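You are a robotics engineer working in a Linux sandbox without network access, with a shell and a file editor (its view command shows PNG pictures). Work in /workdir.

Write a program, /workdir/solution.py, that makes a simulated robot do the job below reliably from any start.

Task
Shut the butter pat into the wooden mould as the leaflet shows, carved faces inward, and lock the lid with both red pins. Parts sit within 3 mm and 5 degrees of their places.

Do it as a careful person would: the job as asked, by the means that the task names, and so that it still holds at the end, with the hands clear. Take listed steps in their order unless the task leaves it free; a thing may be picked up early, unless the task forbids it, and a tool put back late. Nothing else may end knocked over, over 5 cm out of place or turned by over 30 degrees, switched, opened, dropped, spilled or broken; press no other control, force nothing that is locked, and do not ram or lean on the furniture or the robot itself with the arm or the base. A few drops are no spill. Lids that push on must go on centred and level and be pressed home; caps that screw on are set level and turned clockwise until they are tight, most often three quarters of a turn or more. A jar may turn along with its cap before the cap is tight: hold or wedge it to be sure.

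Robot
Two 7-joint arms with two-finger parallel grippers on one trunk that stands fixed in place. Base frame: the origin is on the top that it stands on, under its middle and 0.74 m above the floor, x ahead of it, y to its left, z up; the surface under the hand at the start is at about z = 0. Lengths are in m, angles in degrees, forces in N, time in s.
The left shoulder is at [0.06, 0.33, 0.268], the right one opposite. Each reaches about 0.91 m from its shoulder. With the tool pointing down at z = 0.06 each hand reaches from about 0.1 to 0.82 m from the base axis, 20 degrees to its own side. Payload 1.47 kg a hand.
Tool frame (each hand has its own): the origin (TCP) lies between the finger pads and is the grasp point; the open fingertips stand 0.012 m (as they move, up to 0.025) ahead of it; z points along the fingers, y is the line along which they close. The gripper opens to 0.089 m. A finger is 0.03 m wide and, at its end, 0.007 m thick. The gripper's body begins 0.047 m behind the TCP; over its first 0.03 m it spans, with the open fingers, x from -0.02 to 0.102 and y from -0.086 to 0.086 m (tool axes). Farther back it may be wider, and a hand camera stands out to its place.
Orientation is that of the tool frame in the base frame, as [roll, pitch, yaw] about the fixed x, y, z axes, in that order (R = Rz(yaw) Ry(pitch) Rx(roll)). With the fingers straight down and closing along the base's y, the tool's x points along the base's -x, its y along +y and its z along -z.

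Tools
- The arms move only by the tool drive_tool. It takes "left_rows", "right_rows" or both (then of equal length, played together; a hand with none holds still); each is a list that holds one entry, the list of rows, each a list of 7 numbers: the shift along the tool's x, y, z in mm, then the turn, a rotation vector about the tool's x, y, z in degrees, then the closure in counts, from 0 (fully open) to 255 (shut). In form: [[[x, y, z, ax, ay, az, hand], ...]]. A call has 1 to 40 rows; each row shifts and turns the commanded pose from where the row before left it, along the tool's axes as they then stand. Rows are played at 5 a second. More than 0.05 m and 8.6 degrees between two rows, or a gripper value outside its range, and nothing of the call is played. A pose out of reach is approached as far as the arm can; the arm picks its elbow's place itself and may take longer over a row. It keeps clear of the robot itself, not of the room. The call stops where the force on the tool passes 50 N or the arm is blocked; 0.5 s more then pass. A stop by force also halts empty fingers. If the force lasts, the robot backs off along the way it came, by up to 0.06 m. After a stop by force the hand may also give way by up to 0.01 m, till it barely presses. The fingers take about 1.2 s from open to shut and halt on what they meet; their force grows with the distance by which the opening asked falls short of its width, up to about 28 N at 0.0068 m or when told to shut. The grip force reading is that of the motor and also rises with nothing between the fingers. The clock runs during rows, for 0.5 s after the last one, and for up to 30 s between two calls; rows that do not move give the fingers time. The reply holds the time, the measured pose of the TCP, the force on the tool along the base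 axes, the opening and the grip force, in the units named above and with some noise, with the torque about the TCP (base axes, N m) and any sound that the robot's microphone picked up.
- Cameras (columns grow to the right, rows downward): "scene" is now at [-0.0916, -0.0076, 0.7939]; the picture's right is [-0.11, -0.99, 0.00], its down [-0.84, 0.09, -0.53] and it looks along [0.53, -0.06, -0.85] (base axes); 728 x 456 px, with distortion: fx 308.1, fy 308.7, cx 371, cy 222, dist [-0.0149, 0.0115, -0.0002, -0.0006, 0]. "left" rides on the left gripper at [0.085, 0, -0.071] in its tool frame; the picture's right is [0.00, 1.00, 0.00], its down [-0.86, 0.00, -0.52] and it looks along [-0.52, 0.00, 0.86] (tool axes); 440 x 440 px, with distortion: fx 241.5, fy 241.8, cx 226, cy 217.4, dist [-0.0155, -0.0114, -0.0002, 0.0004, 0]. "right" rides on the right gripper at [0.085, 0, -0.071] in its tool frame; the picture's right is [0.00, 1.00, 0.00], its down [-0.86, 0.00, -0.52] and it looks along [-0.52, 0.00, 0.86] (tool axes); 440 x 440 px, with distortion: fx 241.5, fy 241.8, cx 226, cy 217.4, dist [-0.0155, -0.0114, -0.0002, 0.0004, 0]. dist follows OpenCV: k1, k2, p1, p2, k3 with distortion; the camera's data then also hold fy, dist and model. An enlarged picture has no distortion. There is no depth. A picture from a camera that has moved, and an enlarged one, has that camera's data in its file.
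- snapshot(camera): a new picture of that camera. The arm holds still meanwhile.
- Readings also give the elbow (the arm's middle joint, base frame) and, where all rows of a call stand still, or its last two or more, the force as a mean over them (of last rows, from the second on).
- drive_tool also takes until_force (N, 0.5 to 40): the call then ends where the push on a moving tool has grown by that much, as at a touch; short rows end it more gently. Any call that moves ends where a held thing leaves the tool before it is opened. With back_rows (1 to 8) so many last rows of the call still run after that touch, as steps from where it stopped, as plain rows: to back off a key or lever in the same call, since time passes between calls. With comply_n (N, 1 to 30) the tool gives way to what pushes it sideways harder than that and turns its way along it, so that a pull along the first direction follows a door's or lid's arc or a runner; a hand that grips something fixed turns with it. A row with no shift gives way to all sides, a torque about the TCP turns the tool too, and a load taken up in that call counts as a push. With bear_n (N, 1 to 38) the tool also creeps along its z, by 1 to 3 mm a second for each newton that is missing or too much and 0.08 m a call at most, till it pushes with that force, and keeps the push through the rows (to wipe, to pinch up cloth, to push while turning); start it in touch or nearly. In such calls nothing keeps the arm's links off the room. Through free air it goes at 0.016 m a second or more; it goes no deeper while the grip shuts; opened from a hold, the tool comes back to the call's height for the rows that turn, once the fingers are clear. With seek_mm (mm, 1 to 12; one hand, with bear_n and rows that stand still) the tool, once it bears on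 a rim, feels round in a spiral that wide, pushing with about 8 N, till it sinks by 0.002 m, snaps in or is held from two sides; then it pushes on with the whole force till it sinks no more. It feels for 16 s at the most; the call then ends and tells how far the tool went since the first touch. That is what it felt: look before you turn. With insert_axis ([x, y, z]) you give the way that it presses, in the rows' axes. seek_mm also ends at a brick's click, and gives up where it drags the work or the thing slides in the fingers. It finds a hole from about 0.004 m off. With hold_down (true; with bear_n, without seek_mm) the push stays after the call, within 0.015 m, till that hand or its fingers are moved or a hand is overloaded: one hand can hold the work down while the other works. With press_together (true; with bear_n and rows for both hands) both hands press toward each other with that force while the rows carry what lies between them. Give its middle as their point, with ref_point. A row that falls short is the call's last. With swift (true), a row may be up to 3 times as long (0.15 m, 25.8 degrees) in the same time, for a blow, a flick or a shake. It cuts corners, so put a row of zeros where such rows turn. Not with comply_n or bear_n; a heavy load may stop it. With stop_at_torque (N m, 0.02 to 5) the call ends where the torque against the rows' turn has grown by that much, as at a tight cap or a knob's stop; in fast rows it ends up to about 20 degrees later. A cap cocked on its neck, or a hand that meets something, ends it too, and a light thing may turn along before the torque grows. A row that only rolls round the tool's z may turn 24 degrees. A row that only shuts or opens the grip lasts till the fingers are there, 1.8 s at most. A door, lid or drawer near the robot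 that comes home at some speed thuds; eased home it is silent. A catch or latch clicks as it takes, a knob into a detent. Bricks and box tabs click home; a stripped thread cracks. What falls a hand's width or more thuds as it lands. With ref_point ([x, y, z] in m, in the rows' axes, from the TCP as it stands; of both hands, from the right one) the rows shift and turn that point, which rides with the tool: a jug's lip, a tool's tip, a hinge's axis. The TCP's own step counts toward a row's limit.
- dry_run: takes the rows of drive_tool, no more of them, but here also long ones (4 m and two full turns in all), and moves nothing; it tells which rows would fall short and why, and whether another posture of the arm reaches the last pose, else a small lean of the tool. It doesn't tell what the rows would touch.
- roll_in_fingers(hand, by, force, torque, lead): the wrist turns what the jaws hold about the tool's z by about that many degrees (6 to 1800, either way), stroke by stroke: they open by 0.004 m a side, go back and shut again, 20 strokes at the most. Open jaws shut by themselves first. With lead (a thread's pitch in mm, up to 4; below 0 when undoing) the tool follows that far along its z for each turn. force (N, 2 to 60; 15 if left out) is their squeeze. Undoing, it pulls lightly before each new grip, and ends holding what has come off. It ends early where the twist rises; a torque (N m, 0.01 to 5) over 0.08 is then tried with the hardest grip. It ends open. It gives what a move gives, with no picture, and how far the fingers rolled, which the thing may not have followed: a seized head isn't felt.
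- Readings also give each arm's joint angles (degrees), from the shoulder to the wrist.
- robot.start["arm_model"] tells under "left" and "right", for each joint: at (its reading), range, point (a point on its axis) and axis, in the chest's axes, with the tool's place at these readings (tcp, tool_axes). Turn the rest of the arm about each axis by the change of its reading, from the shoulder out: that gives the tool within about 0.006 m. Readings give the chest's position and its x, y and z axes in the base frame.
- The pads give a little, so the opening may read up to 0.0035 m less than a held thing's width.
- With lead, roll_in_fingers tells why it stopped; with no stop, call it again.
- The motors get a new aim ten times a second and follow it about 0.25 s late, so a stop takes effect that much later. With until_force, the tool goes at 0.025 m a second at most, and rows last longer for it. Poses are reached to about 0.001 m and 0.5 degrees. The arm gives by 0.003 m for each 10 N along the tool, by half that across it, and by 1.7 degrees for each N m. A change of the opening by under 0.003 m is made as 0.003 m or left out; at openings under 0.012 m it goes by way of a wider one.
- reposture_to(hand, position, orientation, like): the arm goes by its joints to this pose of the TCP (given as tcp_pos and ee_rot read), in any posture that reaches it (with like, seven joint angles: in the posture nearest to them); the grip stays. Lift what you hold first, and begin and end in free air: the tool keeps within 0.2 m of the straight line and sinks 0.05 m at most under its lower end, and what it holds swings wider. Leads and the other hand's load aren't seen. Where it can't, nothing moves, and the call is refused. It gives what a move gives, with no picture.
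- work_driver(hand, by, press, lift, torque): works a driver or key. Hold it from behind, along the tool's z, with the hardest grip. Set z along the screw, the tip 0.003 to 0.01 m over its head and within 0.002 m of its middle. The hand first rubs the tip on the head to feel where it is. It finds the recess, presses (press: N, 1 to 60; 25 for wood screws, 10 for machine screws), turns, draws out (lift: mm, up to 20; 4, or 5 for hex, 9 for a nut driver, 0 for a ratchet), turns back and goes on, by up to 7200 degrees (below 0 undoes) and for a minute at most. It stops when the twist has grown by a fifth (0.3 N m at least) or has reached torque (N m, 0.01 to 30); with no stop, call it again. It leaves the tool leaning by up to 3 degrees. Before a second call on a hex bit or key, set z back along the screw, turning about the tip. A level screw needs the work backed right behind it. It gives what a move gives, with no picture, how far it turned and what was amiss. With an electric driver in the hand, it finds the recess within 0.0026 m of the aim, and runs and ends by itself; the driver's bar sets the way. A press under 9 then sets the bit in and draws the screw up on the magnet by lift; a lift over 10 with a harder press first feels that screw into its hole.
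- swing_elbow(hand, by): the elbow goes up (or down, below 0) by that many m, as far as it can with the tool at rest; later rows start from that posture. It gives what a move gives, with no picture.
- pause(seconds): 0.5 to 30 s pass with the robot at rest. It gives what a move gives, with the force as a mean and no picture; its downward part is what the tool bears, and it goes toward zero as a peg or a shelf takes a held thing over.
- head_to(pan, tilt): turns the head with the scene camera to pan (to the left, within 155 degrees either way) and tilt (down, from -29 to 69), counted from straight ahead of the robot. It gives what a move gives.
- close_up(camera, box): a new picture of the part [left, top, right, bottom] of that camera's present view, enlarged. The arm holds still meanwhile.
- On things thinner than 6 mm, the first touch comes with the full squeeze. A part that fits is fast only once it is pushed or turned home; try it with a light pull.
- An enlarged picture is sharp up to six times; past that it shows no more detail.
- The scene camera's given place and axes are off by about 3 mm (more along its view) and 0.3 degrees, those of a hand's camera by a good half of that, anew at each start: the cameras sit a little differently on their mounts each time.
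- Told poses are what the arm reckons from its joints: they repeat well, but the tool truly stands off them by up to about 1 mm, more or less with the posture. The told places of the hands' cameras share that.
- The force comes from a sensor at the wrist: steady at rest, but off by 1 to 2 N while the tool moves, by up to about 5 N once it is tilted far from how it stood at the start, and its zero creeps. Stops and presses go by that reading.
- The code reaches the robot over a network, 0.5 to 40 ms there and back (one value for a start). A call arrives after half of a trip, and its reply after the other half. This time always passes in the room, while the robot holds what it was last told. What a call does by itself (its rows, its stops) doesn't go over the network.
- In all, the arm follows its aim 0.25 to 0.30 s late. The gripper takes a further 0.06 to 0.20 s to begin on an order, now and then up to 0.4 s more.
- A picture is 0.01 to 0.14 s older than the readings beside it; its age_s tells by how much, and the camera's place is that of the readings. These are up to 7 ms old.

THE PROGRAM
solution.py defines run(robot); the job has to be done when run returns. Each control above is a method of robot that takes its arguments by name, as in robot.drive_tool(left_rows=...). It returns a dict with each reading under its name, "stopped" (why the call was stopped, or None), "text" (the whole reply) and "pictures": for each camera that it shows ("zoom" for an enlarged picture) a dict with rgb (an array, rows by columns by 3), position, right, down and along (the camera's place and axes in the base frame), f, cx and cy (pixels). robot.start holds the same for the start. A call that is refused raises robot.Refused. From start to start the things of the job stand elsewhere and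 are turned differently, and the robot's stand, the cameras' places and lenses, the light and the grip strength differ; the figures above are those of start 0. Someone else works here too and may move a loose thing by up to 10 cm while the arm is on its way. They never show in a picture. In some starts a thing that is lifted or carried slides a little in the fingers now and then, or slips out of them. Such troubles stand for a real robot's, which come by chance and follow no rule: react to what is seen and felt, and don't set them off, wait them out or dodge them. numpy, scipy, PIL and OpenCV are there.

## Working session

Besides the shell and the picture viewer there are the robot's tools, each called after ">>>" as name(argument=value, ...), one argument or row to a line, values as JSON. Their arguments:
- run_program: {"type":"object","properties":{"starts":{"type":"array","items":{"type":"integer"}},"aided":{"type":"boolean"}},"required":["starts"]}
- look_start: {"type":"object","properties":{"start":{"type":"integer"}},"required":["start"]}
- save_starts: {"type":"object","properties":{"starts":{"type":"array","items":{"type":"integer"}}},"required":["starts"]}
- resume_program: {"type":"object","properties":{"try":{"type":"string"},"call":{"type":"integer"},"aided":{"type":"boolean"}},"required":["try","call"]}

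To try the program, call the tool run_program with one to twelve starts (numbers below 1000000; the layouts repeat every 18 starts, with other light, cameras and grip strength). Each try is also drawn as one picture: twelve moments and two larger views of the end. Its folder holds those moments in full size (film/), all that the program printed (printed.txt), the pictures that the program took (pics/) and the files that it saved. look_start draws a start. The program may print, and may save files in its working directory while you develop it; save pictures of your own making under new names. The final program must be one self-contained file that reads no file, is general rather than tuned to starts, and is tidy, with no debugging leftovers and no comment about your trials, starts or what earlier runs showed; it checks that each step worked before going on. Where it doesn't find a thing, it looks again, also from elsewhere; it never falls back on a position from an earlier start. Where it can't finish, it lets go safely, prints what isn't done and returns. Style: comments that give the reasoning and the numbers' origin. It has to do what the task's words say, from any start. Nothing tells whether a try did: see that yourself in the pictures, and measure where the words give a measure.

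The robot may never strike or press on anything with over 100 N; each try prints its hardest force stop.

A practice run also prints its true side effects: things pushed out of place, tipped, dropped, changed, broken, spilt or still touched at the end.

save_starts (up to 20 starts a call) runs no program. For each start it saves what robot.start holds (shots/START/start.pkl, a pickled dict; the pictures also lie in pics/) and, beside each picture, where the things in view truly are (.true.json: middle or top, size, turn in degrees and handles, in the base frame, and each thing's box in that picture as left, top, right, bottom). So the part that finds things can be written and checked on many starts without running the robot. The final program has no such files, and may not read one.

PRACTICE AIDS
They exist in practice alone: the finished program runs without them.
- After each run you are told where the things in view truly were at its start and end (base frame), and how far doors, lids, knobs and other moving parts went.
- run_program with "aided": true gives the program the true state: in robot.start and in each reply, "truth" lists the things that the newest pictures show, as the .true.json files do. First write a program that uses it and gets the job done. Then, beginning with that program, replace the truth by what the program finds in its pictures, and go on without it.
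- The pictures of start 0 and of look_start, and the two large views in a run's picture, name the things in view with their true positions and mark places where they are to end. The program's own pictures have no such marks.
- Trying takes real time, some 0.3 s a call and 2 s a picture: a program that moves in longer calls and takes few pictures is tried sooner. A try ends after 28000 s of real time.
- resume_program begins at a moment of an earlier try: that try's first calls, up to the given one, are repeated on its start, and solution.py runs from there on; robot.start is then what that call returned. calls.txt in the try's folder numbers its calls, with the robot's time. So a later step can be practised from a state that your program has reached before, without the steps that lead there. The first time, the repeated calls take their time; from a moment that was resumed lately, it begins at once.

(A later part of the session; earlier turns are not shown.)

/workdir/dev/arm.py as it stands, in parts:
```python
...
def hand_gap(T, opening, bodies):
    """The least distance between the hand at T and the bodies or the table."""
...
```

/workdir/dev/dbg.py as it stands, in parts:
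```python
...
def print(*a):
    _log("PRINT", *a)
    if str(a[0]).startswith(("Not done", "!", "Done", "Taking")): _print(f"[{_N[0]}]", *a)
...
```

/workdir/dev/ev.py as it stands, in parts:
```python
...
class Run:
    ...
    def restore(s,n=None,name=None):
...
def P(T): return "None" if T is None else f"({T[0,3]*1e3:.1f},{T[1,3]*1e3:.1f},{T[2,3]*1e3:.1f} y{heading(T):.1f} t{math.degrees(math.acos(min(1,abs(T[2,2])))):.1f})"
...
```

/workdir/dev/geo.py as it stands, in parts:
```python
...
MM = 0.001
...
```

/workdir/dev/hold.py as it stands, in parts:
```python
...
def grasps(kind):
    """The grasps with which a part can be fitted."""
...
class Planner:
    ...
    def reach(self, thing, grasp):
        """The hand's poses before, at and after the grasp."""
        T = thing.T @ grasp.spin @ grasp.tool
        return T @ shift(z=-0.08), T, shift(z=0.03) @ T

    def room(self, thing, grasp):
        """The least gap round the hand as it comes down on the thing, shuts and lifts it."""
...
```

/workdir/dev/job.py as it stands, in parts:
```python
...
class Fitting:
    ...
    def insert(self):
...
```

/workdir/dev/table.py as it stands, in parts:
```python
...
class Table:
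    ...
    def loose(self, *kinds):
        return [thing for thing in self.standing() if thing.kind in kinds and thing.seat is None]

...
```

```bash
cd /workdir; cat dev/hold.py; cat dev/dbg.py dev/drop.py dev/lg.sh dev/ev.py dev/rs.py
```

```text
from rig import *
from table import *


# ---------------------------------------------------------------------------------------------
# How each part is held and where it goes
# ---------------------------------------------------------------------------------------------

# width: between the pads; open, release: the opening to come and to let go with; gates: how far
# from its seat the part first meets something, the tight one last; short: how far from its seat it
# is let go as a rule, for want of room for the fingers, and how far at most (all mm). The butter
# slips down the rest of the way; a pin is pushed, and from 32 mm on it would tip out of its hole.
Handling = collections.namedtuple("Handling", "width open release gates short")
HANDLING = {"tall side": Handling(10, 30, 30, (8,), (0, 5)), "low side": Handling(10, 30, 18, (60, 29), (0, 17)),
            "butter": Handling(56, 78, 66, (60,), (30, 40)), "lid": Handling(30, 55, 55, (37,), (0, 22)),
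            "pin": Handling(10, 20, 20, (50,), (22, 29))}
# Seats in the base's frame. A side's carved face is its +y face, so it looks at the middle.
SEATS = {"tall side": [turn(Z, a) @ shift(0, -40 * MM, 10 * MM) for a in (0, 180)],
         "low side": [turn(Z, a) @ shift(0, -40 * MM, 18 * MM) for a in (90, 270)],
         "butter": [turn(Z, a) @ shift(z=18 * MM) for a in range(0, 360, 45)],
         "lid": [turn(Z, a) @ shift(z=68 * MM) for a in (0, 180)],
         "pin": [shift(x * MM, 0, 95.9 * MM) @ turn(Z, a) for x in (78, -78) for a in (90, 270)]}
CLEARANCE = 1.5 * MM        # between the hand and what it isn't to touch
CARRY = 0.14                # the height of what is carried: 25 mm above the posts' tops

# spin: a turn that leaves the thing as it is; tool: the hand's pose in the frame so turned; width, open: mm.
Grasp = collections.namedtuple("Grasp", "cost spin tool width open")
# goal: a seat, or a pose on the table; route: poses to pass, or a posture to go to; posture: which of those offered it starts from.
Delivery = collections.namedtuple("Delivery", "cost posture goal route")


def from_above(width, height, yaw=0, lean=0, aside=0):
    """The pose of a hand, open by `width`, with the fingertips at that height (mm). It leans toward its
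    camera, in the plane of the pads, and stands `aside` mm to the camera's side of the middle."""
    return turn(Z, yaw) @ shift(aside * MM, 0, height * MM) @ turn(X, 180) @ turn(Y, -lean) @ shift(z=-fingertip(width * MM))


def grasps(kind):
    """The grasps with which a part can be fitted."""
    width, opening = HANDLING[kind][:2]

    def grasp(cost, *how, spin=np.eye(4)):
        return Grasp(cost, spin, from_above(width, *how), width, opening)

    if kind == "tall side":
        return [grasp(abs(lean) / 10, 43, yaw, lean) for yaw in (0, 180) for lean in (0, 20, -20)]
    if kind == "low side":      # held upright, the finger's link meets the post before the side is down
        return [grasp(cost, 44, yaw, lean, aside) for yaw in (0, 180) for cost, lean, aside in ((0, 22, 8), (0.5, 0, 0), (2, -22, -8))]
    if kind == "butter":        # by its top 14 mm, as there is no room for fingers in the mould
        return [grasp(abs(lean) / 10, 32, 0, lean, spin=turn(Z, yaw)) for yaw in range(0, 360, 30) for lean in (0, 15, -15, -30)]
    if kind == "lid":           # from across it the camera sees both ears
        return [grasp(abs(lean) / 15 + (yaw % 180 == 0), 33, yaw, lean) for yaw in (90, 270, 0, 180) for lean in (0, 15, -15, 30, -30)]
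    # A pin is taken between its cradles; to reach a far one the hand rolls round it. The fingertips have to pass
    # over the lid's ear, 6 mm under the pin's axis; leaning back they do so, and yet reach well past the axis.
    return [grasp(cost + abs(roll) / 20 + abs(aside) / 2, height, 0, lean, aside, spin=turn(Z, yaw) @ turn(X, roll))
            for cost, height, lean in ((0, -4.5, -15), (1, -3, 0)) for yaw in (0, 180)
            for roll in (0, 15, -15, 25, -25, 35, -35, 45, -45) for aside in (0, 2.5, -2.5)]


@functools.lru_cache(None)
def rescue_grasps(kind):
    """More grasps, for a part that has fallen: good only for laying it down in a better way or place."""
    width, opening = HANDLING[kind][:2]
    shape, same, more = SHAPES[kind], np.eye(4), []
    top, middle = shape.high[2] / MM, shift(*shape.middle)
    if kind in SIDES:
        more += [Grasp(1, same, from_above(width, top - 16, yaw, lean, aside), width, opening)
                 for yaw in (0, 180) for lean in (0, 25, -25, -45) for aside in (0, 25, -25, 50, -50)]
        # Flat on the table it is taken by its notches, with one corner of each pad 6 mm deep in them;
        # a quarter turn about the line between the pads then stands it up.
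        for yaw, lean, corner in itertools.product((90, 270), (35, -55, 55, -35, 75, -75, 90, -90, 125, -125),
                                                   (48, 56, 71) if kind == "tall side" else (8, 21, 28)):
            c, s = math.cos(math.radians(lean)), math.sin(math.radians(lean))
            tool = from_above(68.8, corner - np.sign(c) * 15.5 * abs(s), yaw, lean, np.sign(s) * (15.5 * abs(c) - 1))
            more.append(Grasp(0, same, tool, 68.8, 73))
        for roll, yaw, lean, aside in itertools.product((90, -90), (0, 180), (0, 25, -25), (0, 15, -15)):       # across its height
            more.append(Grasp(1, same, middle @ turn(X, roll) @ from_above(top, abs(lean) / 4 - 2, yaw, lean, aside), top, top + 14))
    if kind == "butter":        # on its side: through its middle, leaning toward either end, or by its flat ends
        for flip, yaw in itertools.product((0, 180), (0, 180, 20, -20, 160, 200)):
            spin = middle @ turn(X, flip) @ turn(Z, yaw) @ inv(middle)
            more += [Grasp(0, spin, middle @ turn(Y, lean) @ from_above(width, -8), width, 68) for lean in (35, -55, 45, -35, 20, 90)]
            more += [Grasp(1, spin, middle @ turn(Y, 90) @ from_above(top, 0, 90), top, top + 16)]
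    if kind == "pin":           # by one end or, if it lies along something, by both
        for yaw, roll in itertools.product((0, 180), (0, 20, -20, 40, -40)):
            spin = turn(Z, yaw) @ turn(X, roll)
            more += [Grasp(abs(roll) / 20, spin, from_above(width, abs(lean) / 4.5 - 3, 0, lean, aside), width, 16)
                     for lean in (0, 25, -25, -50) for aside in (0, 20, -20, 35, -35)]
            more += [Grasp(2 + abs(roll) / 20, spin, from_above(70, -3, 90, 0, aside), 70, 80) for aside in (0, 12, -12)]
    return grasps(kind) + [grasp for grasp in more if all(shape.distance(apply(grasp.tool @ shift(z=-back), hand_points(round(grasp.open)))).min() > 0.8 * MM
                                                          for back in (0, 4 * MM, 10 * MM))]


def off_seat(kind, seat, distance):
    """The pose that far from the seat along the way in."""
    return seat @ shift(-distance) if kind == "pin" else shift(z=distance) @ seat


def over_seat(kind, seat):
    """Where the way in starts."""
    T = off_seat(kind, seat, (HANDLING[kind].gates[0] + 10) * MM)
    return shift(z=CARRY - T[2, 3]) @ T


def misfit(thing, T):
    """How far (m, degrees) a thing is from the pose T; a round one's turn about its axis doesn't count."""
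    offset = apply(T - thing.T, thing.shape.middle)
    if thing.kind not in ROUND_ABOUT:
        return np.linalg.norm(offset), apart(T, thing.T)[1]
    if thing.kind == "butter":      # in the mould its foot is hidden, so its height is only roughly seen
        offset[2] = max(0, abs(offset[2]) - 4 * MM)
    axis = ROUND_ABOUT[thing.kind]
    return np.linalg.norm(offset), math.degrees(math.acos(min(1, abs(T[:3, axis] @ thing.T[:3, axis]))))


def pusher(back):
    """The shut hand at the tail of a pin that is `back` from its seat: half a pin (35 mm) and half a finger
    (15.5 mm) behind it. Let go, the tail sags, and dragged downward by the fingers it would jam like a
    drawer; so they rise by 0.35 mm for each mm, which is faster than the tail does, till the pin has tipped level."""
    return shift(-back - 50.5 * MM, 0, -0.35 * max(0, back - 10 * MM)) @ from_above(0, -6)


def looking_at(point, azimuth, slant, distance):
    """The pose of an upright camera that has the point in the middle of its picture."""
    return shift(*point) @ turn(Z, azimuth + 90) @ turn(X, 180 + slant) @ shift(z=-distance)


def placed(T, balls):
    return np.c_[apply(T, balls[:, :3]), balls[:, 3]]


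class Planner:
    """Chooses arm, grasp, seat and postures together, so that a part that is picked up can be fitted."""

    def __init__(self, rig, table):
        self.rig, self.table = rig, table
        self.shortfalls = {}
        self.tried = []         # (arm, the hand's pose) of grasps so far: one that failed isn't the first choice again

    def free_seats(self, kind):
        return [seat for seat in SEATS[kind] if all(apart(seat, part.seat)[0] > 0.02 for part in self.table.fitted(kind))]

    def shortfall(self, kind, seat, tool):
        """How far from its seat the part has to be let go, for the opening hand to touch nothing; None if that is too far."""
        handling, parts = HANDLING[kind], tuple(self.table.fitted())
        bodies = [Body(SHAPES["base"], np.eye(4))] + [Body(part.shape, part.seat) for part in parts]
        key = kind, parts, seat.tobytes(), tool.tobytes()
        if key not in self.shortfalls:
            distances = np.arange(max(0, handling.short[0] - 5), handling.short[1] + 1) * MM
            self.shortfalls[key] = next((distance for distance in distances
                                         if all(hand_gap(off_seat(kind, seat, distance) @ tool, opening * MM, bodies) > CLEARANCE
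                                                for opening in (handling.width, handling.release))), None)
        return self.shortfalls[key]

    def way_in(self, thing, seat, tool):
        """The hand's poses from over the seat to where it is done; None if the hand has no room."""
        kind, base = thing.kind, self.table.base
        short = self.shortfall(kind, seat, tool)
        if short is None:
            return None
        poses = [over_seat(kind, seat) @ tool] + [off_seat(kind, seat, d) @ tool for d in ((HANDLING[kind].gates[0] + 10) * MM, short)]
        if kind == "pin":
            poses += [seat @ pusher(short + 7 * MM), seat @ pusher(0)]
        poses = [base.T @ T for T in poses]
        loose = [other for other in self.table.standing(thing) if other is not base and other.seat is None]
        return poses if all(hand_gap(T, HANDLING[kind].release * MM, loose) > 5 * MM for T in poses) else None

    def ways_in(self, thing, grasp, start):
        """(cost, seat, the hand's poses) for each free seat, those with the least turn from `start` first."""
        for seat in sorted(self.free_seats(thing.kind), key=lambda seat: apart(start, self.table.base.T @ seat @ grasp.tool)[1]):
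            way = self.way_in(thing, seat, grasp.tool)
            if way:
                yield max(0, self.shortfall(thing.kind, seat, grasp.tool) / MM - HANDLING[thing.kind].short[0]) / 5, seat, way

    def clearings(self, thing):
        """Free spots near a thing. Between the things that stand on the table there is sure to be table."""
        bodies = self.table.standing(thing)
        hull = ConvexHull(np.concatenate([body.corners[:, :2] for body in bodies])).equations
        spots = np.array(box(np.arange(0.22, 0.66, 0.02), np.arange(-0.44, 0.45, 0.02), (0.01,)))
        spots = spots[(spots[:, :2] @ hull[:, :2].T + hull[:, 2]).max(1) < 0] * [1, 1, 0]
        room = np.min([body.shape.distance(apply(inv(body.T), spots + 5 * MM * Z)) for body in bodies], 0)
        costs, chosen = np.linalg.norm(spots - thing.middle, axis=1) + 5 * np.maximum(0, 0.11 - room), []
        for i in np.argsort(costs):
            if room[i] > thing.shape.radius + 0.01 and all(np.linalg.norm(spots[i] - spot) > 0.08 for spot in chosen):
                chosen.append(spots[i])
        return chosen[:4]

    def ways_down(self, thing, grasp, start, spots):
        """Like ways_in, for laying the thing on one of the spots: upright if the grasp allows it, else flat."""
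        bodies, shape = self.table.standing(thing), thing.shape
        flat = [turn(X if thing.kind in SIDES else Y, angle) for angle in (90, -90)] if thing.kind in SIDES + ("butter",) else []
        for toll, R in [(0, np.eye(4))] + [(10, R) for R in flat]:
            rest = R @ shift(*-shape.middle)
            rest[2, 3] -= apply(rest, shape.corners)[:, 2].min()
            fall = max(0, 1.1 * CLEARANCE - hand_gap(rest @ grasp.tool, grasp.open * MM, ()))       # where the fingers meet the table first
            if fall < 6 * MM * (thing.kind == "pin") + 0.1 * MM:
                yaws = sorted(range(0, 360, 30), key=lambda yaw: apart(start, turn(Z, yaw) @ rest @ grasp.tool)[1])
                for (k, spot), yaw in itertools.product(enumerate(spots), yaws[:7]):
                    goal = shift(*spot[:2], fall) @ turn(Z, yaw) @ rest
                    at = goal @ grasp.tool
                    way = [shift(z=CARRY) @ at, at, at @ shift(z=-0.035)]
                    if all(hand_gap(T, grasp.open * MM, bodies) > CLEARANCE for T in way + [shift(z=0.04) @ at]):
                        yield toll + k / 2, goal, way

    def delivery(self, arm, thing, grasp, start, postures, costs, ways, bound=np.inf):
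        """The best of the ways for a hand that holds the thing and stands at `start` in one of the
        postures. A load is best carried low and straight; failing that, the arm goes by its joints."""
        bodies, best = self.table.standing(thing), None
        riders = arm.riders(grasp.width * MM + 0.015, Body(thing.shape, inv(grasp.tool)))
        for cost_of_way, goal, way in ways(thing, grasp, start):
            raised = shift(z=max(0, way[0][2, 3] - start[2, 3])) @ start
            halfway, angle = raised @ twist(untwist(inv(raised) @ way[0]) / 2), apart(raised, way[0])[1]
            other_way_round = pose(halfway[:3, 3], turn(Z, 180)[:3, :3] @ halfway[:3, :3])
            for via, toll in ((halfway, angle / 200), (other_way_round, (360 - angle) / 200), (None, 5)):
                toll += cost_of_way
                if toll + costs.min() >= bound or via is other_way_round and (angle < 90 or halfway[2, 2] > -0.8):
                    continue
                if via is None:
                    ends, worst = arm.postures(way, riders, bodies)
                    routes = [(worst[j] + 0.3 * np.linalg.norm(end - q), i, end) for j, end in enumerate(ends)
                              for i, q in enumerate(postures) if end[5] * q[5] > 0]       # flipping the wrist would tip the load
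                else:
                    swept = [T for A, B in ((raised, via), (via, way[0])) for T in between(A, B, 0.03, 15)]
                    if self.rig.gap(np.concatenate([placed(T, riders) for T in swept]), bodies) < 5 * MM:
                        continue
                    worst = arm.flow(postures, [start, raised, via] + way, riders, bodies)[1]
< truncated lines 226-266 >
...tures[delivery.posture]), delivery.cost
        return best

    def errand(self, ways):
        """The best (arm, posture, way) for a shut hand to go one of the ways, or None."""
        bodies, best, least = self.table.standing(), None, np.inf
        for way, arm in itertools.product(ways, self.rig.arms):
            postures, costs = arm.postures(way, arm.riders(0), bodies)
            for q, cost in zip(postures, costs + 0.1 * np.linalg.norm(arm.q - postures, axis=1)):
                if cost < least:
                    best, least = (arm, q, way), cost
        return best

    def viewpoint(self, arms, point, outlooks, avoid=None):
        """The best (arm, posture) for a hand's camera to look at the point. Each outlook is a cost
        and the camera's place: its azimuth, its slant from plumb and its distance."""
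        best, least, bodies = None, np.inf, self.table.standing()
        for (toll, azimuth, slant, distance), arm, spin in itertools.product(sorted(outlooks), arms, (0, 60, -60, 180)):
            # The fingers fill the lower part of the picture, so the point is put 10 degrees above its middle.
            T = looking_at(point, azimuth, slant, distance) @ turn(Z, spin) @ turn(X, -10) @ inv(arm.lens)
            toll, riders = toll + abs(spin) / 90, arm.riders()
            if toll < least and self.rig.gap(placed(T, riders), bodies) > 0.03:
                postures, costs = arm.postures([T], riders, bodies, avoid)
                for q, cost in zip(postures, toll + costs + 0.1 * np.linalg.norm(arm.q - postures, axis=1)):
                    if cost < least:
                        best, least = (arm, q), cost
        return best

    def watchpoint(self, arm, thing, way, tool):
        """Where the other hand can watch this one go its way with the thing. What slides in the fingers does so
        along the pads, which the holding hand's camera sees edge-on; so the other looks at the pads face-on."""
        riders, bodies, q = arm.riders(load=arm.load), self.table.standing(), arm.q[None]
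        swept = [arm.standing()]
        for A, B in zip([arm.T] + way, way):
            q = arm.flow(q, [A, B], riders, bodies)[0]
            swept.append(arm.balls(q[0], riders))
        swept = np.concatenate(swept) + [0, 0, 0, 0.01]
        points = apply(way[1] @ inv(tool), thing.shape.points[::7])
        screens = [body for body in bodies if body is not thing] + [Body(hand_shape(round(arm.opening / MM)), way[1])]
        point, outlooks = (2 * points.mean(0) + self.table.base.middle) / 3, []
        for side, off, slant, distance in itertools.product((90, -90), (0, 20, -20, 40, -40, 55, -55), (55, 42), (0.34, 0.42)):
            azimuth = heading(way[1]) + side + off
            eye = looking_at(point, azimuth, slant, distance)[:3, 3]
            hidden = np.any([body.hides(eye, points, 0) for body in screens], 0).mean()
            sight_line = np.c_[np.linspace(eye, point, 12)[:9], np.full(9, 0.02)]
            if ball_gaps(sight_line, swept[swept[:, 3] > 0.054]).min() > 0:
                outlooks.append((5 * hidden + (off / 40) ** 2 + (slant < 50) / 2 + (distance > 0.4) / 2, azimuth, slant, distance))
        return self.viewpoint([arm.other], point, outlooks, swept)
from job import *


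import os, pickle, time, traceback
np.set_printoptions(precision=2, suppress=True, linewidth=200)
_LOG = open("log.txt", "w"); _N = [0]; _EV = []; _JOB = []; _T0 = time.time(); _CLOCK = [0]; _TRUTH = {}; _FIT = [None]
_print = print
def _log(*a):
    _LOG.write(f"[{_N[0]} {_CLOCK[0]:.0f}s] " + " ".join(map(str, a)) + "\n"); _LOG.flush()
def print(*a):
    _log("PRINT", *a)
    if str(a[0]).startswith(("Not done", "!", "Done", "Taking")): _print(f"[{_N[0]}]", *a)
def _p(T): return "None" if T is None else f"({T[0,3]*1e3:.1f},{T[1,3]*1e3:.1f},{T[2,3]*1e3:.1f} y{heading(T):.1f} t{math.degrees(math.acos(min(1,abs(T[2,2])))):.1f})"
def _v(T): return untwist(T) * [1e3, 1e3, 1e3, 57.3, 57.3, 57.3]
def _state():
    j = _JOB[0]; f = _FIT[0]
    return dict(things=[{k: v for k, v in vars(t).items() if k != "shape"} for t in j.table.things], area=j.rig.area,
                arms=[dict(T=a.T, q=a.q, aim=a.aim, opening=a.opening, closure=a.closure, correction=a.correction, calibrated=a.calibrated, lens=a.lens, load=a.load and a.load.T) for a in j.rig.arms],
                fitting=f and dict(kind=f.kind, thing=f.thing and j.table.things.index(f.thing), arm=f.arm and f.arm.name, watcher=f.watcher and f.watcher.name, seat=f.seat, home=f.home, grasp=f.grasp and tuple(f.grasp)))
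_call = Rig.call
def _logged_call(self, control, **k):
    try: r = _call(self, control, **k)
    except Trouble as e:
        _log("REFUSED", e); raise
    _N[0] += 1; _CLOCK[0] = r.get("clock", _CLOCK[0])
    if r.get("truth"): _TRUTH[_N[0]] = r["truth"]
    name = k.get("hand") or k.get("camera") or ("left" if "left_rows" in k else "right")
    a = next((a for a in self.arms if a.name == name), None)
    if control in ("drive_tool", "reposture_to", "pause"):
        rows = k.get(name + "_rows", [[]])[0]
        _log("   ", control[:5], name[0], len(rows), _p(a.T), f"F{a.force} o{a.opening*1e3:.1f} g{a.squeeze}", r["stopped"] or "", f"dq{abs(np.degrees(a.q) - k['like']).max():.0f}" if "like" in k else "")
        extra = [l for l in r["text"].split("\n") if not l.startswith(("left_", "right_", "clock", "chest", "head", "truth", "left joints", "right joints", "stopped"))]
        if extra: _log("    TEXT", " | ".join(extra)[:300])
    return r
Rig.call = _logged_call
_match = Table.match
def _logged_match(self, thing, T, views, *a, **k):
    f = _match(self, thing, T, views, *a, **k)
    _EV.append(dict(n=_N[0], views=[getattr(v, "n", None) for v in views], viewT=[v.T for v in views], i=self.things.index(thing), T0=T, T=f.T, match=f.match, seen=f.seen, args=(a, k), state=_state()))
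    if getattr(views[0], "n", None): _log("     fit", thing.kind, len(views), f"m{f.match:.2f} q{f.merit:.2f} s{f.seen:.2f}", _p(f.T), _v(inv(T) @ f.T))
    return f
Table.match = _logged_match
_look = Arm.look
def _logged_look(self, *a):
    v = _look(self, *a); v.n = (_N[0], self.name); return v
Arm.look = _logged_look
def _wrap(name, f):
    def g(self, *a, **k):
        if isinstance(self, Fitting): _FIT[0] = self
        _log("==", name, getattr(self, "kind", ""), *[getattr(x, "kind", getattr(x, "name", x if isinstance(x, (str, bool, float)) else "")) for x in a])
        _STATES[_N[0], name] = _state(); before = isinstance(self, Fitting) and self.arm and self.arm.load and self.arm.load.T
        try: r = f(self, *a, **k)
        except Trouble as e:
            _log("TROUBLE in", name, e); raise
        if name in ("retrieve",): _log("      found", _p(a[0].T), a[0].faced)
        if name in ("review",): _log("      review", r, *[_v(t.seat) for t in self.table.fitted()[-2:]])
        if name in ("survey", "search"):
            for t in self.table.things: _log("     ", t.kind, _p(t.T), "" if t.faced else "unfaced", "" if t.seat is None else "fitted")
        if name == "sight": _log("  slid", _v(inv(before) @ self.arm.load.T), "off seat", _v(inv(self.base.T @ self.seat) @ self.thing.T), f"m{_EV[-1]['match']:.2f}")
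        if name == "measure" and not self.thing.held: _log("  off seat", _v(inv(self.base.T @ self.seat) @ self.thing.T), f"m{_EV[-1]['match']:.2f}")
        return r
    return g
_STATES = {}
for _c in (Scout, Fitting):
    for _name, _f in list(vars(_c).items()):
        if callable(_f) and not _name.startswith("_") and _name not in ("holds", "step", "miss", "aside", "left", "hand", "onward", "shortfall", "views", "go", "find", "park", "over_butter", "watch", "let_go", "deliver", "inspect"): setattr(_c, _name, _wrap(_name, _f))
_init = Scout.__init__
def _job_init(self, *a):
    _init(self, *a); _JOB.append(self)
Scout.__init__ = _job_init
_run = run
def run(robot):
    try: _run(robot)
    except Exception:
        _log(traceback.format_exc()); _print(traceback.format_exc()[-600:])
    finally:
        _log("real time", time.time() - _T0, "cpu", time.process_time())
        pickle.dump(dict(events=_EV, states=_STATES, truth=_TRUTH, last=_state(), start={k: v for k, v in robot.start.items()}), open("log.pkl", "wb"))
from job import *


# dev only: drops the carried part on the way
GOES = 60
_DROPS = collections.Counter(); _RNG = [None]; _ARMED = [None]
_MAXDROPS = {"tall side": 3, "low side": 3, "butter": 1, "lid": 1, "pin": 2}
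_bring = Fitting.bring
def _drop_bring(self):
    if _RNG[0] is None: _RNG[0] = np.random.default_rng(int(abs(self.rig.robot.start["left_tcp_pos"][0]) * 1e4))
    _ARMED[0] = self if _DROPS[self.kind] < _MAXDROPS[self.kind] and _RNG[0].random() < 0.8 else None
    try: _bring(self)
    finally: _ARMED[0] = None
Fitting.bring = _drop_bring
_move = Arm.move
def _drop_move(self, *poses):
    f = _ARMED[0]
    if f is None or f.arm is not self or len(poses) < 3: return _move(self, *poses)
    _ARMED[0] = None; _DROPS[f.kind] += 1
    way = [T for A, B in zip((self.aim,) + poses, poses) for T in between(A, B, 0.025, 7)]
    k = int(_RNG[0].integers(1, len(way))); way = way + [way[-1]] * 3
    if k > 30: self.drive(way[:k - 20]); way = way[k - 20:]; k = 20
    rows = self.rows(way[:k + 3])
    for row in rows[k:]: row[6] = int(round(255 * (1 - (f.grasp.width + 8) * MM / WIDEST)))
    self.rig.call("drive_tool", **{f"{self.name}_rows": [rows]}); self.aim = way[k + 2]
    self.drive([self.aim] * 4)
    _log("DROPPED", f.kind, k, len(way) - 3)
    raise Trouble(f"dropped the {f.kind}")
Arm.move = _drop_move
#!/bin/bash
# lg.sh run from to [all]
f=$(ls -d /workdir/runs/$1)/log.txt
awk -v a=$2 -v b=$3 '{n=substr($1,2)+0; if (n>=a && n<=b) print}' $f | if [ "$4" = all ]; then cat; elif [ "$4" = mov ]; then grep -v "   fit \|== measure"; else grep -v "   fit \|    drive\|    repos\|== measure\|== sight\|TEXT"; fi | cut -c1-190
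import sys,glob,pickle,json,time; sys.path.insert(0,'/workdir/dev')
from job import *
from mont import mont
from shapes import draw
from PIL import Image
np.set_printoptions(precision=2,suppress=True,linewidth=170)
class Run:
    def __init__(s,name):
        s.dir=glob.glob(f'/workdir/runs/{name}')[0];s.log=pickle.load(open(s.dir+'/log.pkl','rb'));s.ev=s.log['events']
        ns=[int(l.split()[0]) for l in open(s.dir+'/calls.txt') if l.split()[-1] in('snapshot','close_up')]
        fs=[f for f in sorted(glob.glob(s.dir+'/pics/*.png')) if '/000_' not in f];s.files=dict(zip(ns[::-1],fs[::-1]))
    def pic(s,n,cam='*'):
        f=s.files[n];d=json.load(open(f[:-3]+'json'));d['rgb']=np.array(Image.open(f).convert('RGB'));return d
    def view(s,nv,state):
        n,name=nv;a=state['arms'][name=='right']
        return View(s.pic(n),a['correction'],[Body(hand_shape(round(a['opening']/MM)),a['T']) for a in state['arms']])
    def table(s,state):
        tb=Table()
        for t,d in zip(tb.things,sorted(state['things'],key=lambda d:list(KINDS).index(d['kind']))): vars(t).update(d)
        return tb
    def event(s,n,kind,k=-1):
        e=[e for e in s.ev if e['n']==n and e['state']['things'][e['i']]['kind'].startswith(kind)][k]
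        tb=s.table(e['state']);vs=[s.view(v,e['state']) for v in e['views']]
        for v,T in zip(vs,e['viewT']): v.T=T
        return e,tb,tb.things[e['i']] if e['i']>3 else next(t for t in tb.things if t.kind==e['state']['things'][e['i']]['kind']),vs
    def restore(s,n=None,name=None):
        st=s.log['last'] if n is None else s.log['states'][n,name] if name else [v for k,v in s.log['states'].items() if k[0]==n][-1]
        class Fake: start=s.log['start']
        rig=Rig(Fake);tb=s.table(st);rig.area=st['area'];held=[t for t in tb.things if t.held]
        for a,d in zip(rig.arms,st['arms']):
            vars(a).update(d)
            if a.load is not None: a.load=Body(held[0].shape,a.load)
        sc=Scout(rig,tb,Planner(rig,tb));f=None
        if st['fitting']:
            d=st['fitting'];f=Fitting(sc,d['kind']);f.seat,f.grasp=d['seat'],d.get('grasp') and Grasp(*d['grasp']);f.thing=None if d['thing'] is None else tb.things[d['thing']]
            f.arm,f.watcher=(next((a for a in rig.arms if a.name==d[k]),None) for k in('arm','watcher'))
        return rig,tb,sc,f
    def overview(s,n):
        """n: the last close_up call"""
        ch=[Chain(k,s.log['start']) for k in('left','right')]
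        return mosaic(View(s.pic(n-4)),[View(s.pic(k)) for k in range(n-3,n+1)]).cover(np.concatenate([c.balls(PARKED,hand_balls(.03)) for c in ch]+[NECK[:5]]))
def P(T): return "None" if T is None else f"({T[0,3]*1e3:.1f},{T[1,3]*1e3:.1f},{T[2,3]*1e3:.1f} y{heading(T):.1f} t{math.degrees(math.acos(min(1,abs(T[2,2])))):.1f})"
if __name__=='__main__':
    ims=[]
    for spec in sys.argv[1:]:
        name,n,kind=spec.split(':');e,tb,th,views=Run(name).event(int(n),kind)
        ims+=[draw(v,[Body(th.shape,e['T'])],tb.known(th),1.5) for v in views]
    mont(ims,'/workdir/pics/a.png',min(3,len(ims)),1 if len(ims)<3 else .8)
# rs.py run call statename experiment : builds a solution.py that goes on from a logged state
import sys,pickle,zlib,base64,glob,subprocess,numpy as np
run,n,name,exp=sys.argv[1:5]
log=pickle.load(open(glob.glob(f'/workdir/runs/{run}')[0]+'/log.pkl','rb'))
st=log['states'][int(n),name] if name!='-' else [v for k,v in log['states'].items() if k[0]<=int(n)][-1]
start=dict(log['start']);start.pop('truth',None)
start['pictures']={k:{**v,'rgb':np.zeros_like(v['rgb'])} for k,v in start['pictures'].items()}
blob=base64.b64encode(zlib.compress(pickle.dumps((st,start)))).decode()
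subprocess.run(['/workdir/dev/b.sh','dbg'])
s=open('/workdir/solution.py').read()
s+=f'''
import zlib, base64
_BLOB = "{blob}"
def _run(robot):
    st, start = pickle.loads(zlib.decompress(base64.b64decode(_BLOB)))
    class Proxy:
        def __getattr__(self, k): return getattr(robot, k)
    p = Proxy(); p.start = start; _N[0] = {n}
    rig, table = Rig(p), Table(); rig.area = st["area"]
    for t, d in zip(table.things, st["things"]): vars(t).update(d)
    held = [t for t in table.things if t.held]
    for a, d in zip(rig.arms, st["arms"]):
        vars(a).update(d)
        if a.load is not None: a.load = Body(held[0].shape, a.load)
    scout = Scout(rig, table, Planner(rig, table)); f = None
    if st["fitting"]:
        d = st["fitting"]; f = Fitting(scout, d["kind"]); f.home = d.get("home"); f.seat, f.grasp = d["seat"], d.get("grasp") and Grasp(*d["grasp"])
        f.thing = None if d["thing"] is None else table.things[d["thing"]]
        f.arm, f.watcher = (next((a for a in rig.arms if a.name == d[k]), None) for k in ("arm", "watcher"))
    _FIT[0] = f
    rig.call("pause", seconds=0.5); _N[0] = {n}
    experiment(rig, table, scout, f)
def truth(name):
    t = _TRUTH[max(_TRUTH)]; t = t["things"] if isinstance(t, dict) else t
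    return [x for x in t if name in x["name"]]
'''+open(f'/workdir/dev/{exp}.py').read()
open('/workdir/solution.py','w').write(s)
```

```bash
cd /workdir; sed -n 222,270p dev/hold.py
```

```text
                    swept = [T for A, B in ((raised, via), (via, way[0])) for T in between(A, B, 0.03, 15)]
                    if self.rig.gap(np.concatenate([placed(T, riders) for T in swept]), bodies) < 5 * MM:
                        continue
                    worst = arm.flow(postures, [start, raised, via] + way, riders, bodies)[1]
                    routes = [(cost, i, [raised, via, way[0]]) for i, cost in enumerate(worst)]
                for cost, i, route in routes:
                    if toll + costs[i] + cost < bound:
                        bound = toll + costs[i] + cost
                        best = Delivery(bound, i, goal, route)
        return best

    def reach(self, thing, grasp):
        """The hand's poses before, at and after the grasp."""
        T = thing.T @ grasp.spin @ grasp.tool
        return T @ shift(z=-0.08), T, shift(z=0.03) @ T

    def room(self, thing, grasp):
        """The least gap round the hand as it comes down on the thing, shuts and lifts it."""
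        (_, T, after), bodies, gap = self.reach(thing, grasp), self.table.standing(thing), np.inf
        for hand, opening in [(T, grasp.width), (after, grasp.width)] + [(T @ shift(z=-back), grasp.open) for back in (0, 0.025, 0.05)]:
            gap = min(gap, hand_gap(hand, opening * MM, bodies))
            if gap < 0:
                break
        return gap

    def fetch(self, things, choices, ways):
        """The best (thing, arm, grasp, posture to start from), or None."""
        best, least = None, np.inf
        for grasp, thing in sorted(itertools.product(choices, things), key=lambda pair: pair[0].cost):
            if grasp.cost + 0.5 >= least:
                break
            poses, bodies = self.reach(thing, grasp), self.table.standing(thing)
            room = self.room(thing, grasp) if poses[1][2, 2] < -0.3 else 0
            for arm in self.rig.arms if room > CLEARANCE else ():
                failures = sum(other is arm and np.less(apart(T, poses[1]), (0.008, 8)).all() for other, T in self.tried)
                toll, riders = grasp.cost + max(0, 4 * MM - room) / MM + 3 * failures, arm.riders(grasp.open * MM)
                if toll + 0.5 >= least:
                    continue
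                postures, costs = arm.postures(poses, riders, bodies)
                if len(postures):
                    costs = costs + toll + 0.1 * np.linalg.norm(arm.q - postures, axis=1)
                    lifted = arm.flow(postures, poses, riders, bodies)[0]
                    delivery = self.delivery(arm, thing, grasp, poses[-1], lifted, costs, ways, least - 0.2)
                    if delivery:
                        best, least = (thing, arm, grasp, postures[delivery.posture]), delivery.cost
        return best

    def errand(self, ways):
        """The best (arm, posture, way) for a shut hand to go one of the ways, or None."""
```

```bash
cd /workdir; for s in 75 76 77 79; do echo "=== $s"; grep -n "DROPPED\|PRINT\|found\|real time" runs/020_start$s/log.txt | cut -d: -f2- | cut -c1-130 | head -42; done
```

```text
=== 75
[32 49s] DROPPED tall side 9 19
[32 49s] PRINT Taking stock again, as dropped the tall side.
[38 61s]       found (375.1,302.1,16.6 y45.8 t87.1) True
[118 167s] PRINT Taking stock again, as the tall side has to be laid down in a better way.
[136 208s]       found (501.9,222.6,-1.3 y-30.0 t0.8) True
[172 287s] DROPPED tall side 14 27
[172 287s] PRINT Taking stock again, as dropped the tall side.
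[184 309s]       found (407.1,207.5,-1.6 y-93.6 t0.4) True
[220 362s] DROPPED tall side 10 17
[220 362s] PRINT Taking stock again, as dropped the tall side.
[229 382s]       found (332.6,188.2,17.9 y-130.6 t18.6) False
[260 468s] PRINT Taking stock again, as the tall side has to be laid down in a better way.
[278 508s]       found (501.4,182.1,-1.0 y-119.9 t0.4) True
[546 818s] DROPPED lid 10 24
[546 818s] PRINT Taking stock again, as dropped the lid.
[555 833s]       found None True
[637 968s] DROPPED pin 1 20
[637 968s] PRINT Taking stock again, as dropped the pin.
[646 985s]       found (258.9,-161.9,14.8 y164.1 t0.5) True
[675 1032s] DROPPED pin 14 22
[675 1032s] PRINT Taking stock again, as dropped the pin.
[689 1058s]       found (304.1,-55.1,2.8 y47.3 t0.0) True
[709 1091s] PRINT Taking stock again, as no hand can take the pin.
[716 1109s]       found (258.6,-161.9,14.8 y164.5 t0.4) True
[748 1148s] PRINT Taking stock again, as the pin has to be laid down in a better way.
[767 1186s]       found (219.0,-0.4,3.8 y150.6 t0.0) True
[782 1210s] PRINT Taking stock again, as no hand can take the pin.
[790 1225s]       found (219.1,-1.0,4.0 y150.4 t0.0) True
[805 1246s] PRINT Taking stock again, as no hand can take the pin.
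[812 1261s]       found (219.3,-0.5,4.1 y150.5 t0.0) True
[825 1282s] PRINT Taking stock again, as no hand can take the pin.
[832 1297s]       found (219.0,-1.1,3.9 y150.5 t0.1) True
[847 1320s] PRINT Taking stock again, as no hand can take the pin.
[854 1335s]       found (218.7,-1.4,4.0 y150.4 t0.0) True
[867 1354s] PRINT Taking stock again, as no hand can take the pin.
[874 1369s]       found (219.8,-0.4,4.1 y150.5 t0.0) True
[887 1390s] PRINT Taking stock again, as no hand can take the pin.
[894 1403s]       found (218.6,-1.2,3.9 y150.5 t0.1) True
[907 1423s] PRINT Taking stock again, as no hand can take the pin.
[914 1437s]       found (219.2,-1.0,3.8 y150.4 t0.1) True
[929 1458s] PRINT Taking stock again, as no hand can take the pin.
[936 1472s]       found (219.6,-0.3,4.2 y150.6 t0.1) True
=== 76
[40 59s] DROPPED tall side 1 21
[40 59s] PRINT Taking stock again, as dropped the tall side.
[51 80s]       found (162.4,-58.9,8.2 y175.0 t0.4) True
[77 119s] DROPPED tall side 18 21
[77 119s] PRINT Taking stock again, as dropped the tall side.
[87 137s]       found (459.6,-89.8,17.5 y135.8 t1.0) True
[111 175s] PRINT Taking stock again, as the tall side has to be laid down in a better way.
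[133 224s]       found (399.2,60.7,-0.5 y119.8 t0.3) True
[159 253s] DROPPED tall side 3 15
[159 253s] PRINT Taking stock again, as dropped the tall side.
[169 270s]       found (398.2,59.8,-0.6 y119.8 t0.4) True
[357 496s] DROPPED low side 18 24
[357 496s] PRINT Taking stock again, as dropped the low side.
[366 511s]       found (330.3,-218.3,-2.0 y179.0 t0.8) True
[597 800s] DROPPED pin 12 18
[597 800s] PRINT Taking stock again, as dropped the pin.
[607 817s]       found (661.9,-251.6,4.8 y-128.5 t0.2) True
[651 889s] DROPPED pin 11 16
[651 889s] PRINT Taking stock again, as dropped the pin.
[661 904s]       found None True
[707 984s] PRINT Taking stock again, as no hand can take the pin.
[715 998s]       found (695.3,-220.8,11.6 y28.6 t14.4) True
[762 1079s] PRINT Taking stock again, as the pin isn't where it was seen.
[770 1092s]       found (696.2,-222.6,9.1 y29.7 t10.9) True
[804 1156s] PRINT Taking stock again, as no hand can take the pin.
[812 1169s]       found (696.3,-222.3,10.4 y29.2 t12.7) True
[853 1243s] PRINT Taking stock again, as the fingers missed the pin.
[864 1264s]       found None True
[895 1327s] PRINT Taking stock again, as no hand can take the pin.
[904 1342s]       found None True
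[941 1407s] PRINT Taking stock again, as the pin has to be laid down in a better way.
[960 1449s]       found (519.3,82.4,6.4 y90.1 t0.7) True
[985 1487s] PRINT Taking stock again, as no hand can take the pin.
[993 1504s]       found (519.9,82.8,4.7 y89.9 t0.4) True
[1020 1538s] PRINT Taking stock again, as no hand can take the pin.
[1029 1558s]       found (519.8,83.0,4.3 y89.9 t0.4) True
[1048 1583s] PRINT Taking stock again, as no hand can take the pin.
[1058 1606s]       found (519.3,82.3,6.4 y90.0 t0.5) True
[1082 1643s] PRINT Taking stock again, as no hand can take the pin.
[1091 1658s]       found (519.8,82.8,4.6 y89.9 t0.3) True
[1113 1694s] PRINT Taking stock again, as no hand can take the pin.
[1122 1711s]       found (519.8,82.8,4.6 y89.9 t0.1) True
=== 77
[81 103s] DROPPED tall side 7 30
[81 103s] PRINT Taking stock again, as dropped the tall side.
[87 112s]       found (269.4,339.1,10.3 y88.7 t11.3) True
[116 186s] PRINT Taking stock again, as the tall side has to be laid down in a better way.
[132 223s]       found (378.0,200.8,0.4 y90.1 t0.5) True
[167 277s] DROPPED tall side 11 29
[167 277s] PRINT Taking stock again, as dropped the tall side.
[176 296s]       found (297.6,174.2,10.3 y33.8 t10.4) True
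[263 419s] PRINT Taking stock again, as the fingers missed the tall side.
[274 440s]       found None True
[311 526s]       found None True
[320 565s]       found None True
[334 620s] PRINT Taking stock again, as the carved face of a tall side can't be told.
[358 661s] PRINT Taking stock again, as the carved face of a tall side can't be told.
[384 706s] PRINT Taking stock again, as the carved face of a tall side can't be told.
[408 747s] PRINT Taking stock again, as the carved face of a tall side can't be told.
[434 791s] PRINT Taking stock again, as the carved face of a tall side can't be told.
[462 836s] PRINT Taking stock again, as the carved face of a tall side can't be told.
[490 882s] PRINT Taking stock again, as the carved face of a tall side can't be told.
[516 927s] PRINT Taking stock again, as the carved face of a tall side can't be told.
[540 971s] PRINT Taking stock again, as the carved face of a tall side can't be told.
[566 1018s] PRINT Taking stock again, as the carved face of a tall side can't be told.
[606 1083s] PRINT Taking stock again, as the carved face of a tall side can't be told.
[630 1127s] PRINT Taking stock again, as the carved face of a tall side can't be told.
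[654 1169s] PRINT Taking stock again, as the carved face of a tall side can't be told.
[678 1215s] PRINT Taking stock again, as the carved face of a tall side can't be told.
[702 1259s] PRINT Taking stock again, as the carved face of a tall side can't be told.
[728 1303s] PRINT Taking stock again, as the carved face of a tall side can't be told.
[754 1348s] PRINT Taking stock again, as the carved face of a tall side can't be told.
[780 1392s] PRINT Taking stock again, as the carved face of a tall side can't be told.
[804 1434s] PRINT Taking stock again, as the carved face of a tall side can't be told.
[839 1494s] PRINT Taking stock again, as the carved face of a tall side can't be told.
[871 1553s] PRINT Taking stock again, as the carved face of a tall side can't be told.
[903 1610s] PRINT Taking stock again, as the carved face of a tall side can't be told.
[937 1670s] PRINT Taking stock again, as the carved face of a tall side can't be told.
[973 1732s] PRINT Taking stock again, as the carved face of a tall side can't be told.
[1007 1796s] PRINT Taking stock again, as the carved face of a tall side can't be told.
[1041 1858s] PRINT Taking stock again, as the carved face of a tall side can't be told.
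[1075 1921s] PRINT Taking stock again, as the carved face of a tall side can't be told.
[1103 1972s]       found (298.0,174.2,10.4 y34.1 t10.6) True
[1122 2004s] DROPPED tall side 5 17
[1122 2004s] PRINT Taking stock again, as dropped the tall side.
=== 79
[88 113s] DROPPED tall side 13 16
[88 113s] PRINT Taking stock again, as dropped the tall side.
[96 127s]       found (340.8,193.8,2.0 y158.1 t89.4) True
[115 159s] PRINT Taking stock again, as no hand can take the tall side.
[123 174s]       found (340.8,193.2,3.4 y157.8 t90.0) True
[162 236s] PRINT Taking stock again, as the tall side has to be laid down in a better way.
[180 277s]       found None True
[271 421s] DROPPED low side 10 16
[271 421s] PRINT Taking stock again, as dropped the low side.
[281 442s]       found (490.0,310.6,14.6 y-91.3 t89.8) True
[316 492s] DROPPED tall side 1 7
[316 492s] PRINT Taking stock again, as dropped the tall side.
[326 509s]       found (344.7,170.4,23.8 y158.9 t72.8) True
[357 582s] PRINT Taking stock again, as the tall side has to be laid down in a better way.
[379 632s]       found (562.1,103.9,6.3 y-179.8 t89.8) True
[417 727s] PRINT Taking stock again, as the tall side has to be laid down in a better way.
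[436 768s]       found (563.0,138.6,-0.6 y-179.7 t0.4) True
[581 943s] PRINT Taking stock again, as the hand met something over the low side.
[594 974s]       found (490.0,312.9,13.4 y-91.0 t89.2) True
[627 1058s] PRINT Taking stock again, as the low side has to be laid down in a better way.
[645 1099s]       found None True
[863 1374s] DROPPED pin 4 16
[863 1374s] PRINT Taking stock again, as dropped the pin.
[875 1399s]       found (270.8,-171.7,13.1 y-167.6 t1.0) True
[913 1459s] DROPPED pin 3 18
[913 1459s] PRINT Taking stock again, as dropped the pin.
[922 1473s]       found (269.8,-317.0,11.9 y-102.1 t15.8) True
[1015 1598s] PRINT Taking stock again, as no hand can take the pin.
[1030 1626s]       found (269.9,-173.4,13.1 y12.2 t1.5) True
[1066 1697s] PRINT Taking stock again, as the pin has to be laid down in a better way.
[1084 1738s]       found None True
[1117 1800s] PRINT Taking stock again, as no hand can take the pin.
[1125 1814s]       found None True
[1150 1864s] PRINT Taking stock again, as no hand can take the pin.
[1158 1879s]       found (537.6,55.0,15.1 y170.5 t14.6) True
[1187 1934s]       found None True
[1216 1991s] PRINT Taking stock again, as the pin isn't where it was seen.
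[1226 2007s]       found None True
[1249 2057s] PRINT Taking stock again, as no hand can take the pin.
[1257 2071s]       found None True
[1290 2135s] PRINT Taking stock again, as no hand can take the pin.
[1299 2151s]       found None True
```

```bash
cd /workdir; cat > dev/q1.py <<'E'
import sys; sys.path.insert(0,'/workdir/dev')
from ev import *
R=Run('020_start75')
print([k for k in R.log['states'] if 767<=k[0]<=790])
rig,tb,sc,f=R.restore(*[k for k in R.log['states'] if 767<=k[0]<=790 and k[1]=='choose'][0])
for t in tb.things: print(t.kind,P(t.T),t.fallen,t.seat is not None)
pl=sc.planner
for pin in tb.loose('pin'):
    print(P(pin.T))
    for g in grasps('pin')[:3]+grasps('pin')[54:57]:
        print(g.cost, pl.room(pin,g)*1e3, hand_gap(pl.reach(pin,g)[1],g.width*MM,())*1e3,hand_gap(pl.reach(pin,g)[1],g.open*MM,())*1e3)
E
python3 dev/q1.py; dev/lg.sh 020_start75 767 790
```

```text
[(767, 'survey'), (775, 'review'), (775, 'look_twice'), (782, 'run'), (782, 'lodged'), (782, 'approach'), (782, 'choose'), (782, 'check_on'), (782, 'recover'), (782, 'clear_hand'), (782, 'retrieve'), (782, 'look_twice'), (790, 'survey')]
leaflet (618.1,-286.8,-0.8 y-83.1 t0.4) False False
base (285.4,156.7,-1.2 y5.6 t0.2) False False
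board (306.6,-232.3,-1.5 y-104.6 t0.2) False False
rack (325.1,426.6,-1.1 y-106.4 t0.2) False False
tall side (289.8,117.3,8.7 y5.9 t0.3) False True
tall side (281.9,196.7,9.1 y-174.4 t0.8) False True
low side (245.5,152.7,16.9 y-84.3 t0.6) False True
low side (325.2,160.7,16.8 y95.7 t0.4) False True
lid (285.9,157.6,66.9 y5.7 t0.3) False True
butter (286.2,156.3,17.3 y50.6 t0.5) False True
pin (219.0,-0.4,3.8 y150.6 t0.0) True False
pin (304.1,-55.1,2.8 y47.3 t0.0) True False
(219.0,-0.4,3.8 y150.6 t0.0)
0.0 -4.758605863907795 -4.758605863907795 -4.884181921657786
1.25 -4.759029543924927 -4.759029543924927 -4.884605601674918
1.25 -4.758182183890662 -4.758182183890662 -4.8837582416406535
1.0 0.6178216860814566 0.7478216842144656 0.6178216860814566
2.25 0.6173980060643243 0.7473980041973333 0.6173980060643243
2.25 0.6182453660985888 0.7482453642315978 0.6182453660985888
(304.1,-55.1,2.8 y47.3 t0.0)
0.0 -5.663416117328016 -5.663416117328016 -5.78901055671735
1.25 -5.6652078518934985 -5.6652078518934985 -5.790802291282833
1.25 -5.661624382762531 -5.661624382762531 -5.787218822151864
1.0 -0.1736643364020178 -0.1736643364020178 -0.3036643030145981
2.25 -0.17545607096750016 -0.17545607096750016 -0.3054560375800805
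2.25 -0.171872601836532 -0.171872601836532 -0.30187256844911237
[767 1186s]       found (219.0,-0.4,3.8 y150.6 t0.0) True
[767 1186s] == survey 
[775 1193s]       leaflet (618.1,-286.8,-0.8 y-83.1 t0.4)  
[775 1193s]       base (283.6,156.7,-1.6 y5.8 t0.2)  
[775 1193s]       board (306.6,-232.3,-1.5 y-104.6 t0.2)  
[775 1193s]       rack (325.1,426.6,-1.1 y-106.4 t0.2)  
[775 1193s]       tall side (288.2,117.3,8.3 y6.2 t0.3)  fitted
[775 1193s]       tall side (279.9,196.7,8.6 y-174.2 t0.9)  fitted
[775 1193s]       low side (243.7,152.5,16.5 y-84.1 t0.6)  fitted
[775 1193s]       low side (323.4,160.8,16.4 y95.9 t0.4)  fitted
[775 1193s]       lid (284.0,157.5,66.4 y6.0 t0.1)  fitted
[775 1193s]       butter (284.4,156.3,16.8 y50.8 t0.5)  fitted
[775 1193s]       pin (219.0,-0.4,3.8 y150.6 t0.0)  
[775 1193s]       pin (304.1,-55.1,2.8 y47.3 t0.0)  
[775 1193s] == review 
[775 1193s] == look_twice   0.13
[782 1210s]       review True [ 0.24  0.76 68.04  0.29 -0.14  0.11] [ 0.69 -0.5  18.44 -0.37 -0.66 45.  ]
[782 1210s] == run pin
[782 1210s] == lodged pin
[782 1210s] == approach pin
[782 1210s] == choose pin
[782 1210s] == check_on  
[782 1210s] TROUBLE in choose no hand can take the pin
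[782 1210s] TROUBLE in approach no hand can take the pin
[782 1210s] TROUBLE in run no hand can take the pin
[782 1210s] PRINT Taking stock again, as no hand can take the pin.
[782 1210s] == recover pin
[782 1210s] == clear_hand pin
[782 1210s] == retrieve  pin
[782 1210s] == look_twice   0.15
[790 1225s]       found (219.1,-1.0,4.0 y150.4 t0.0) True
[790 1225s] == survey 
```

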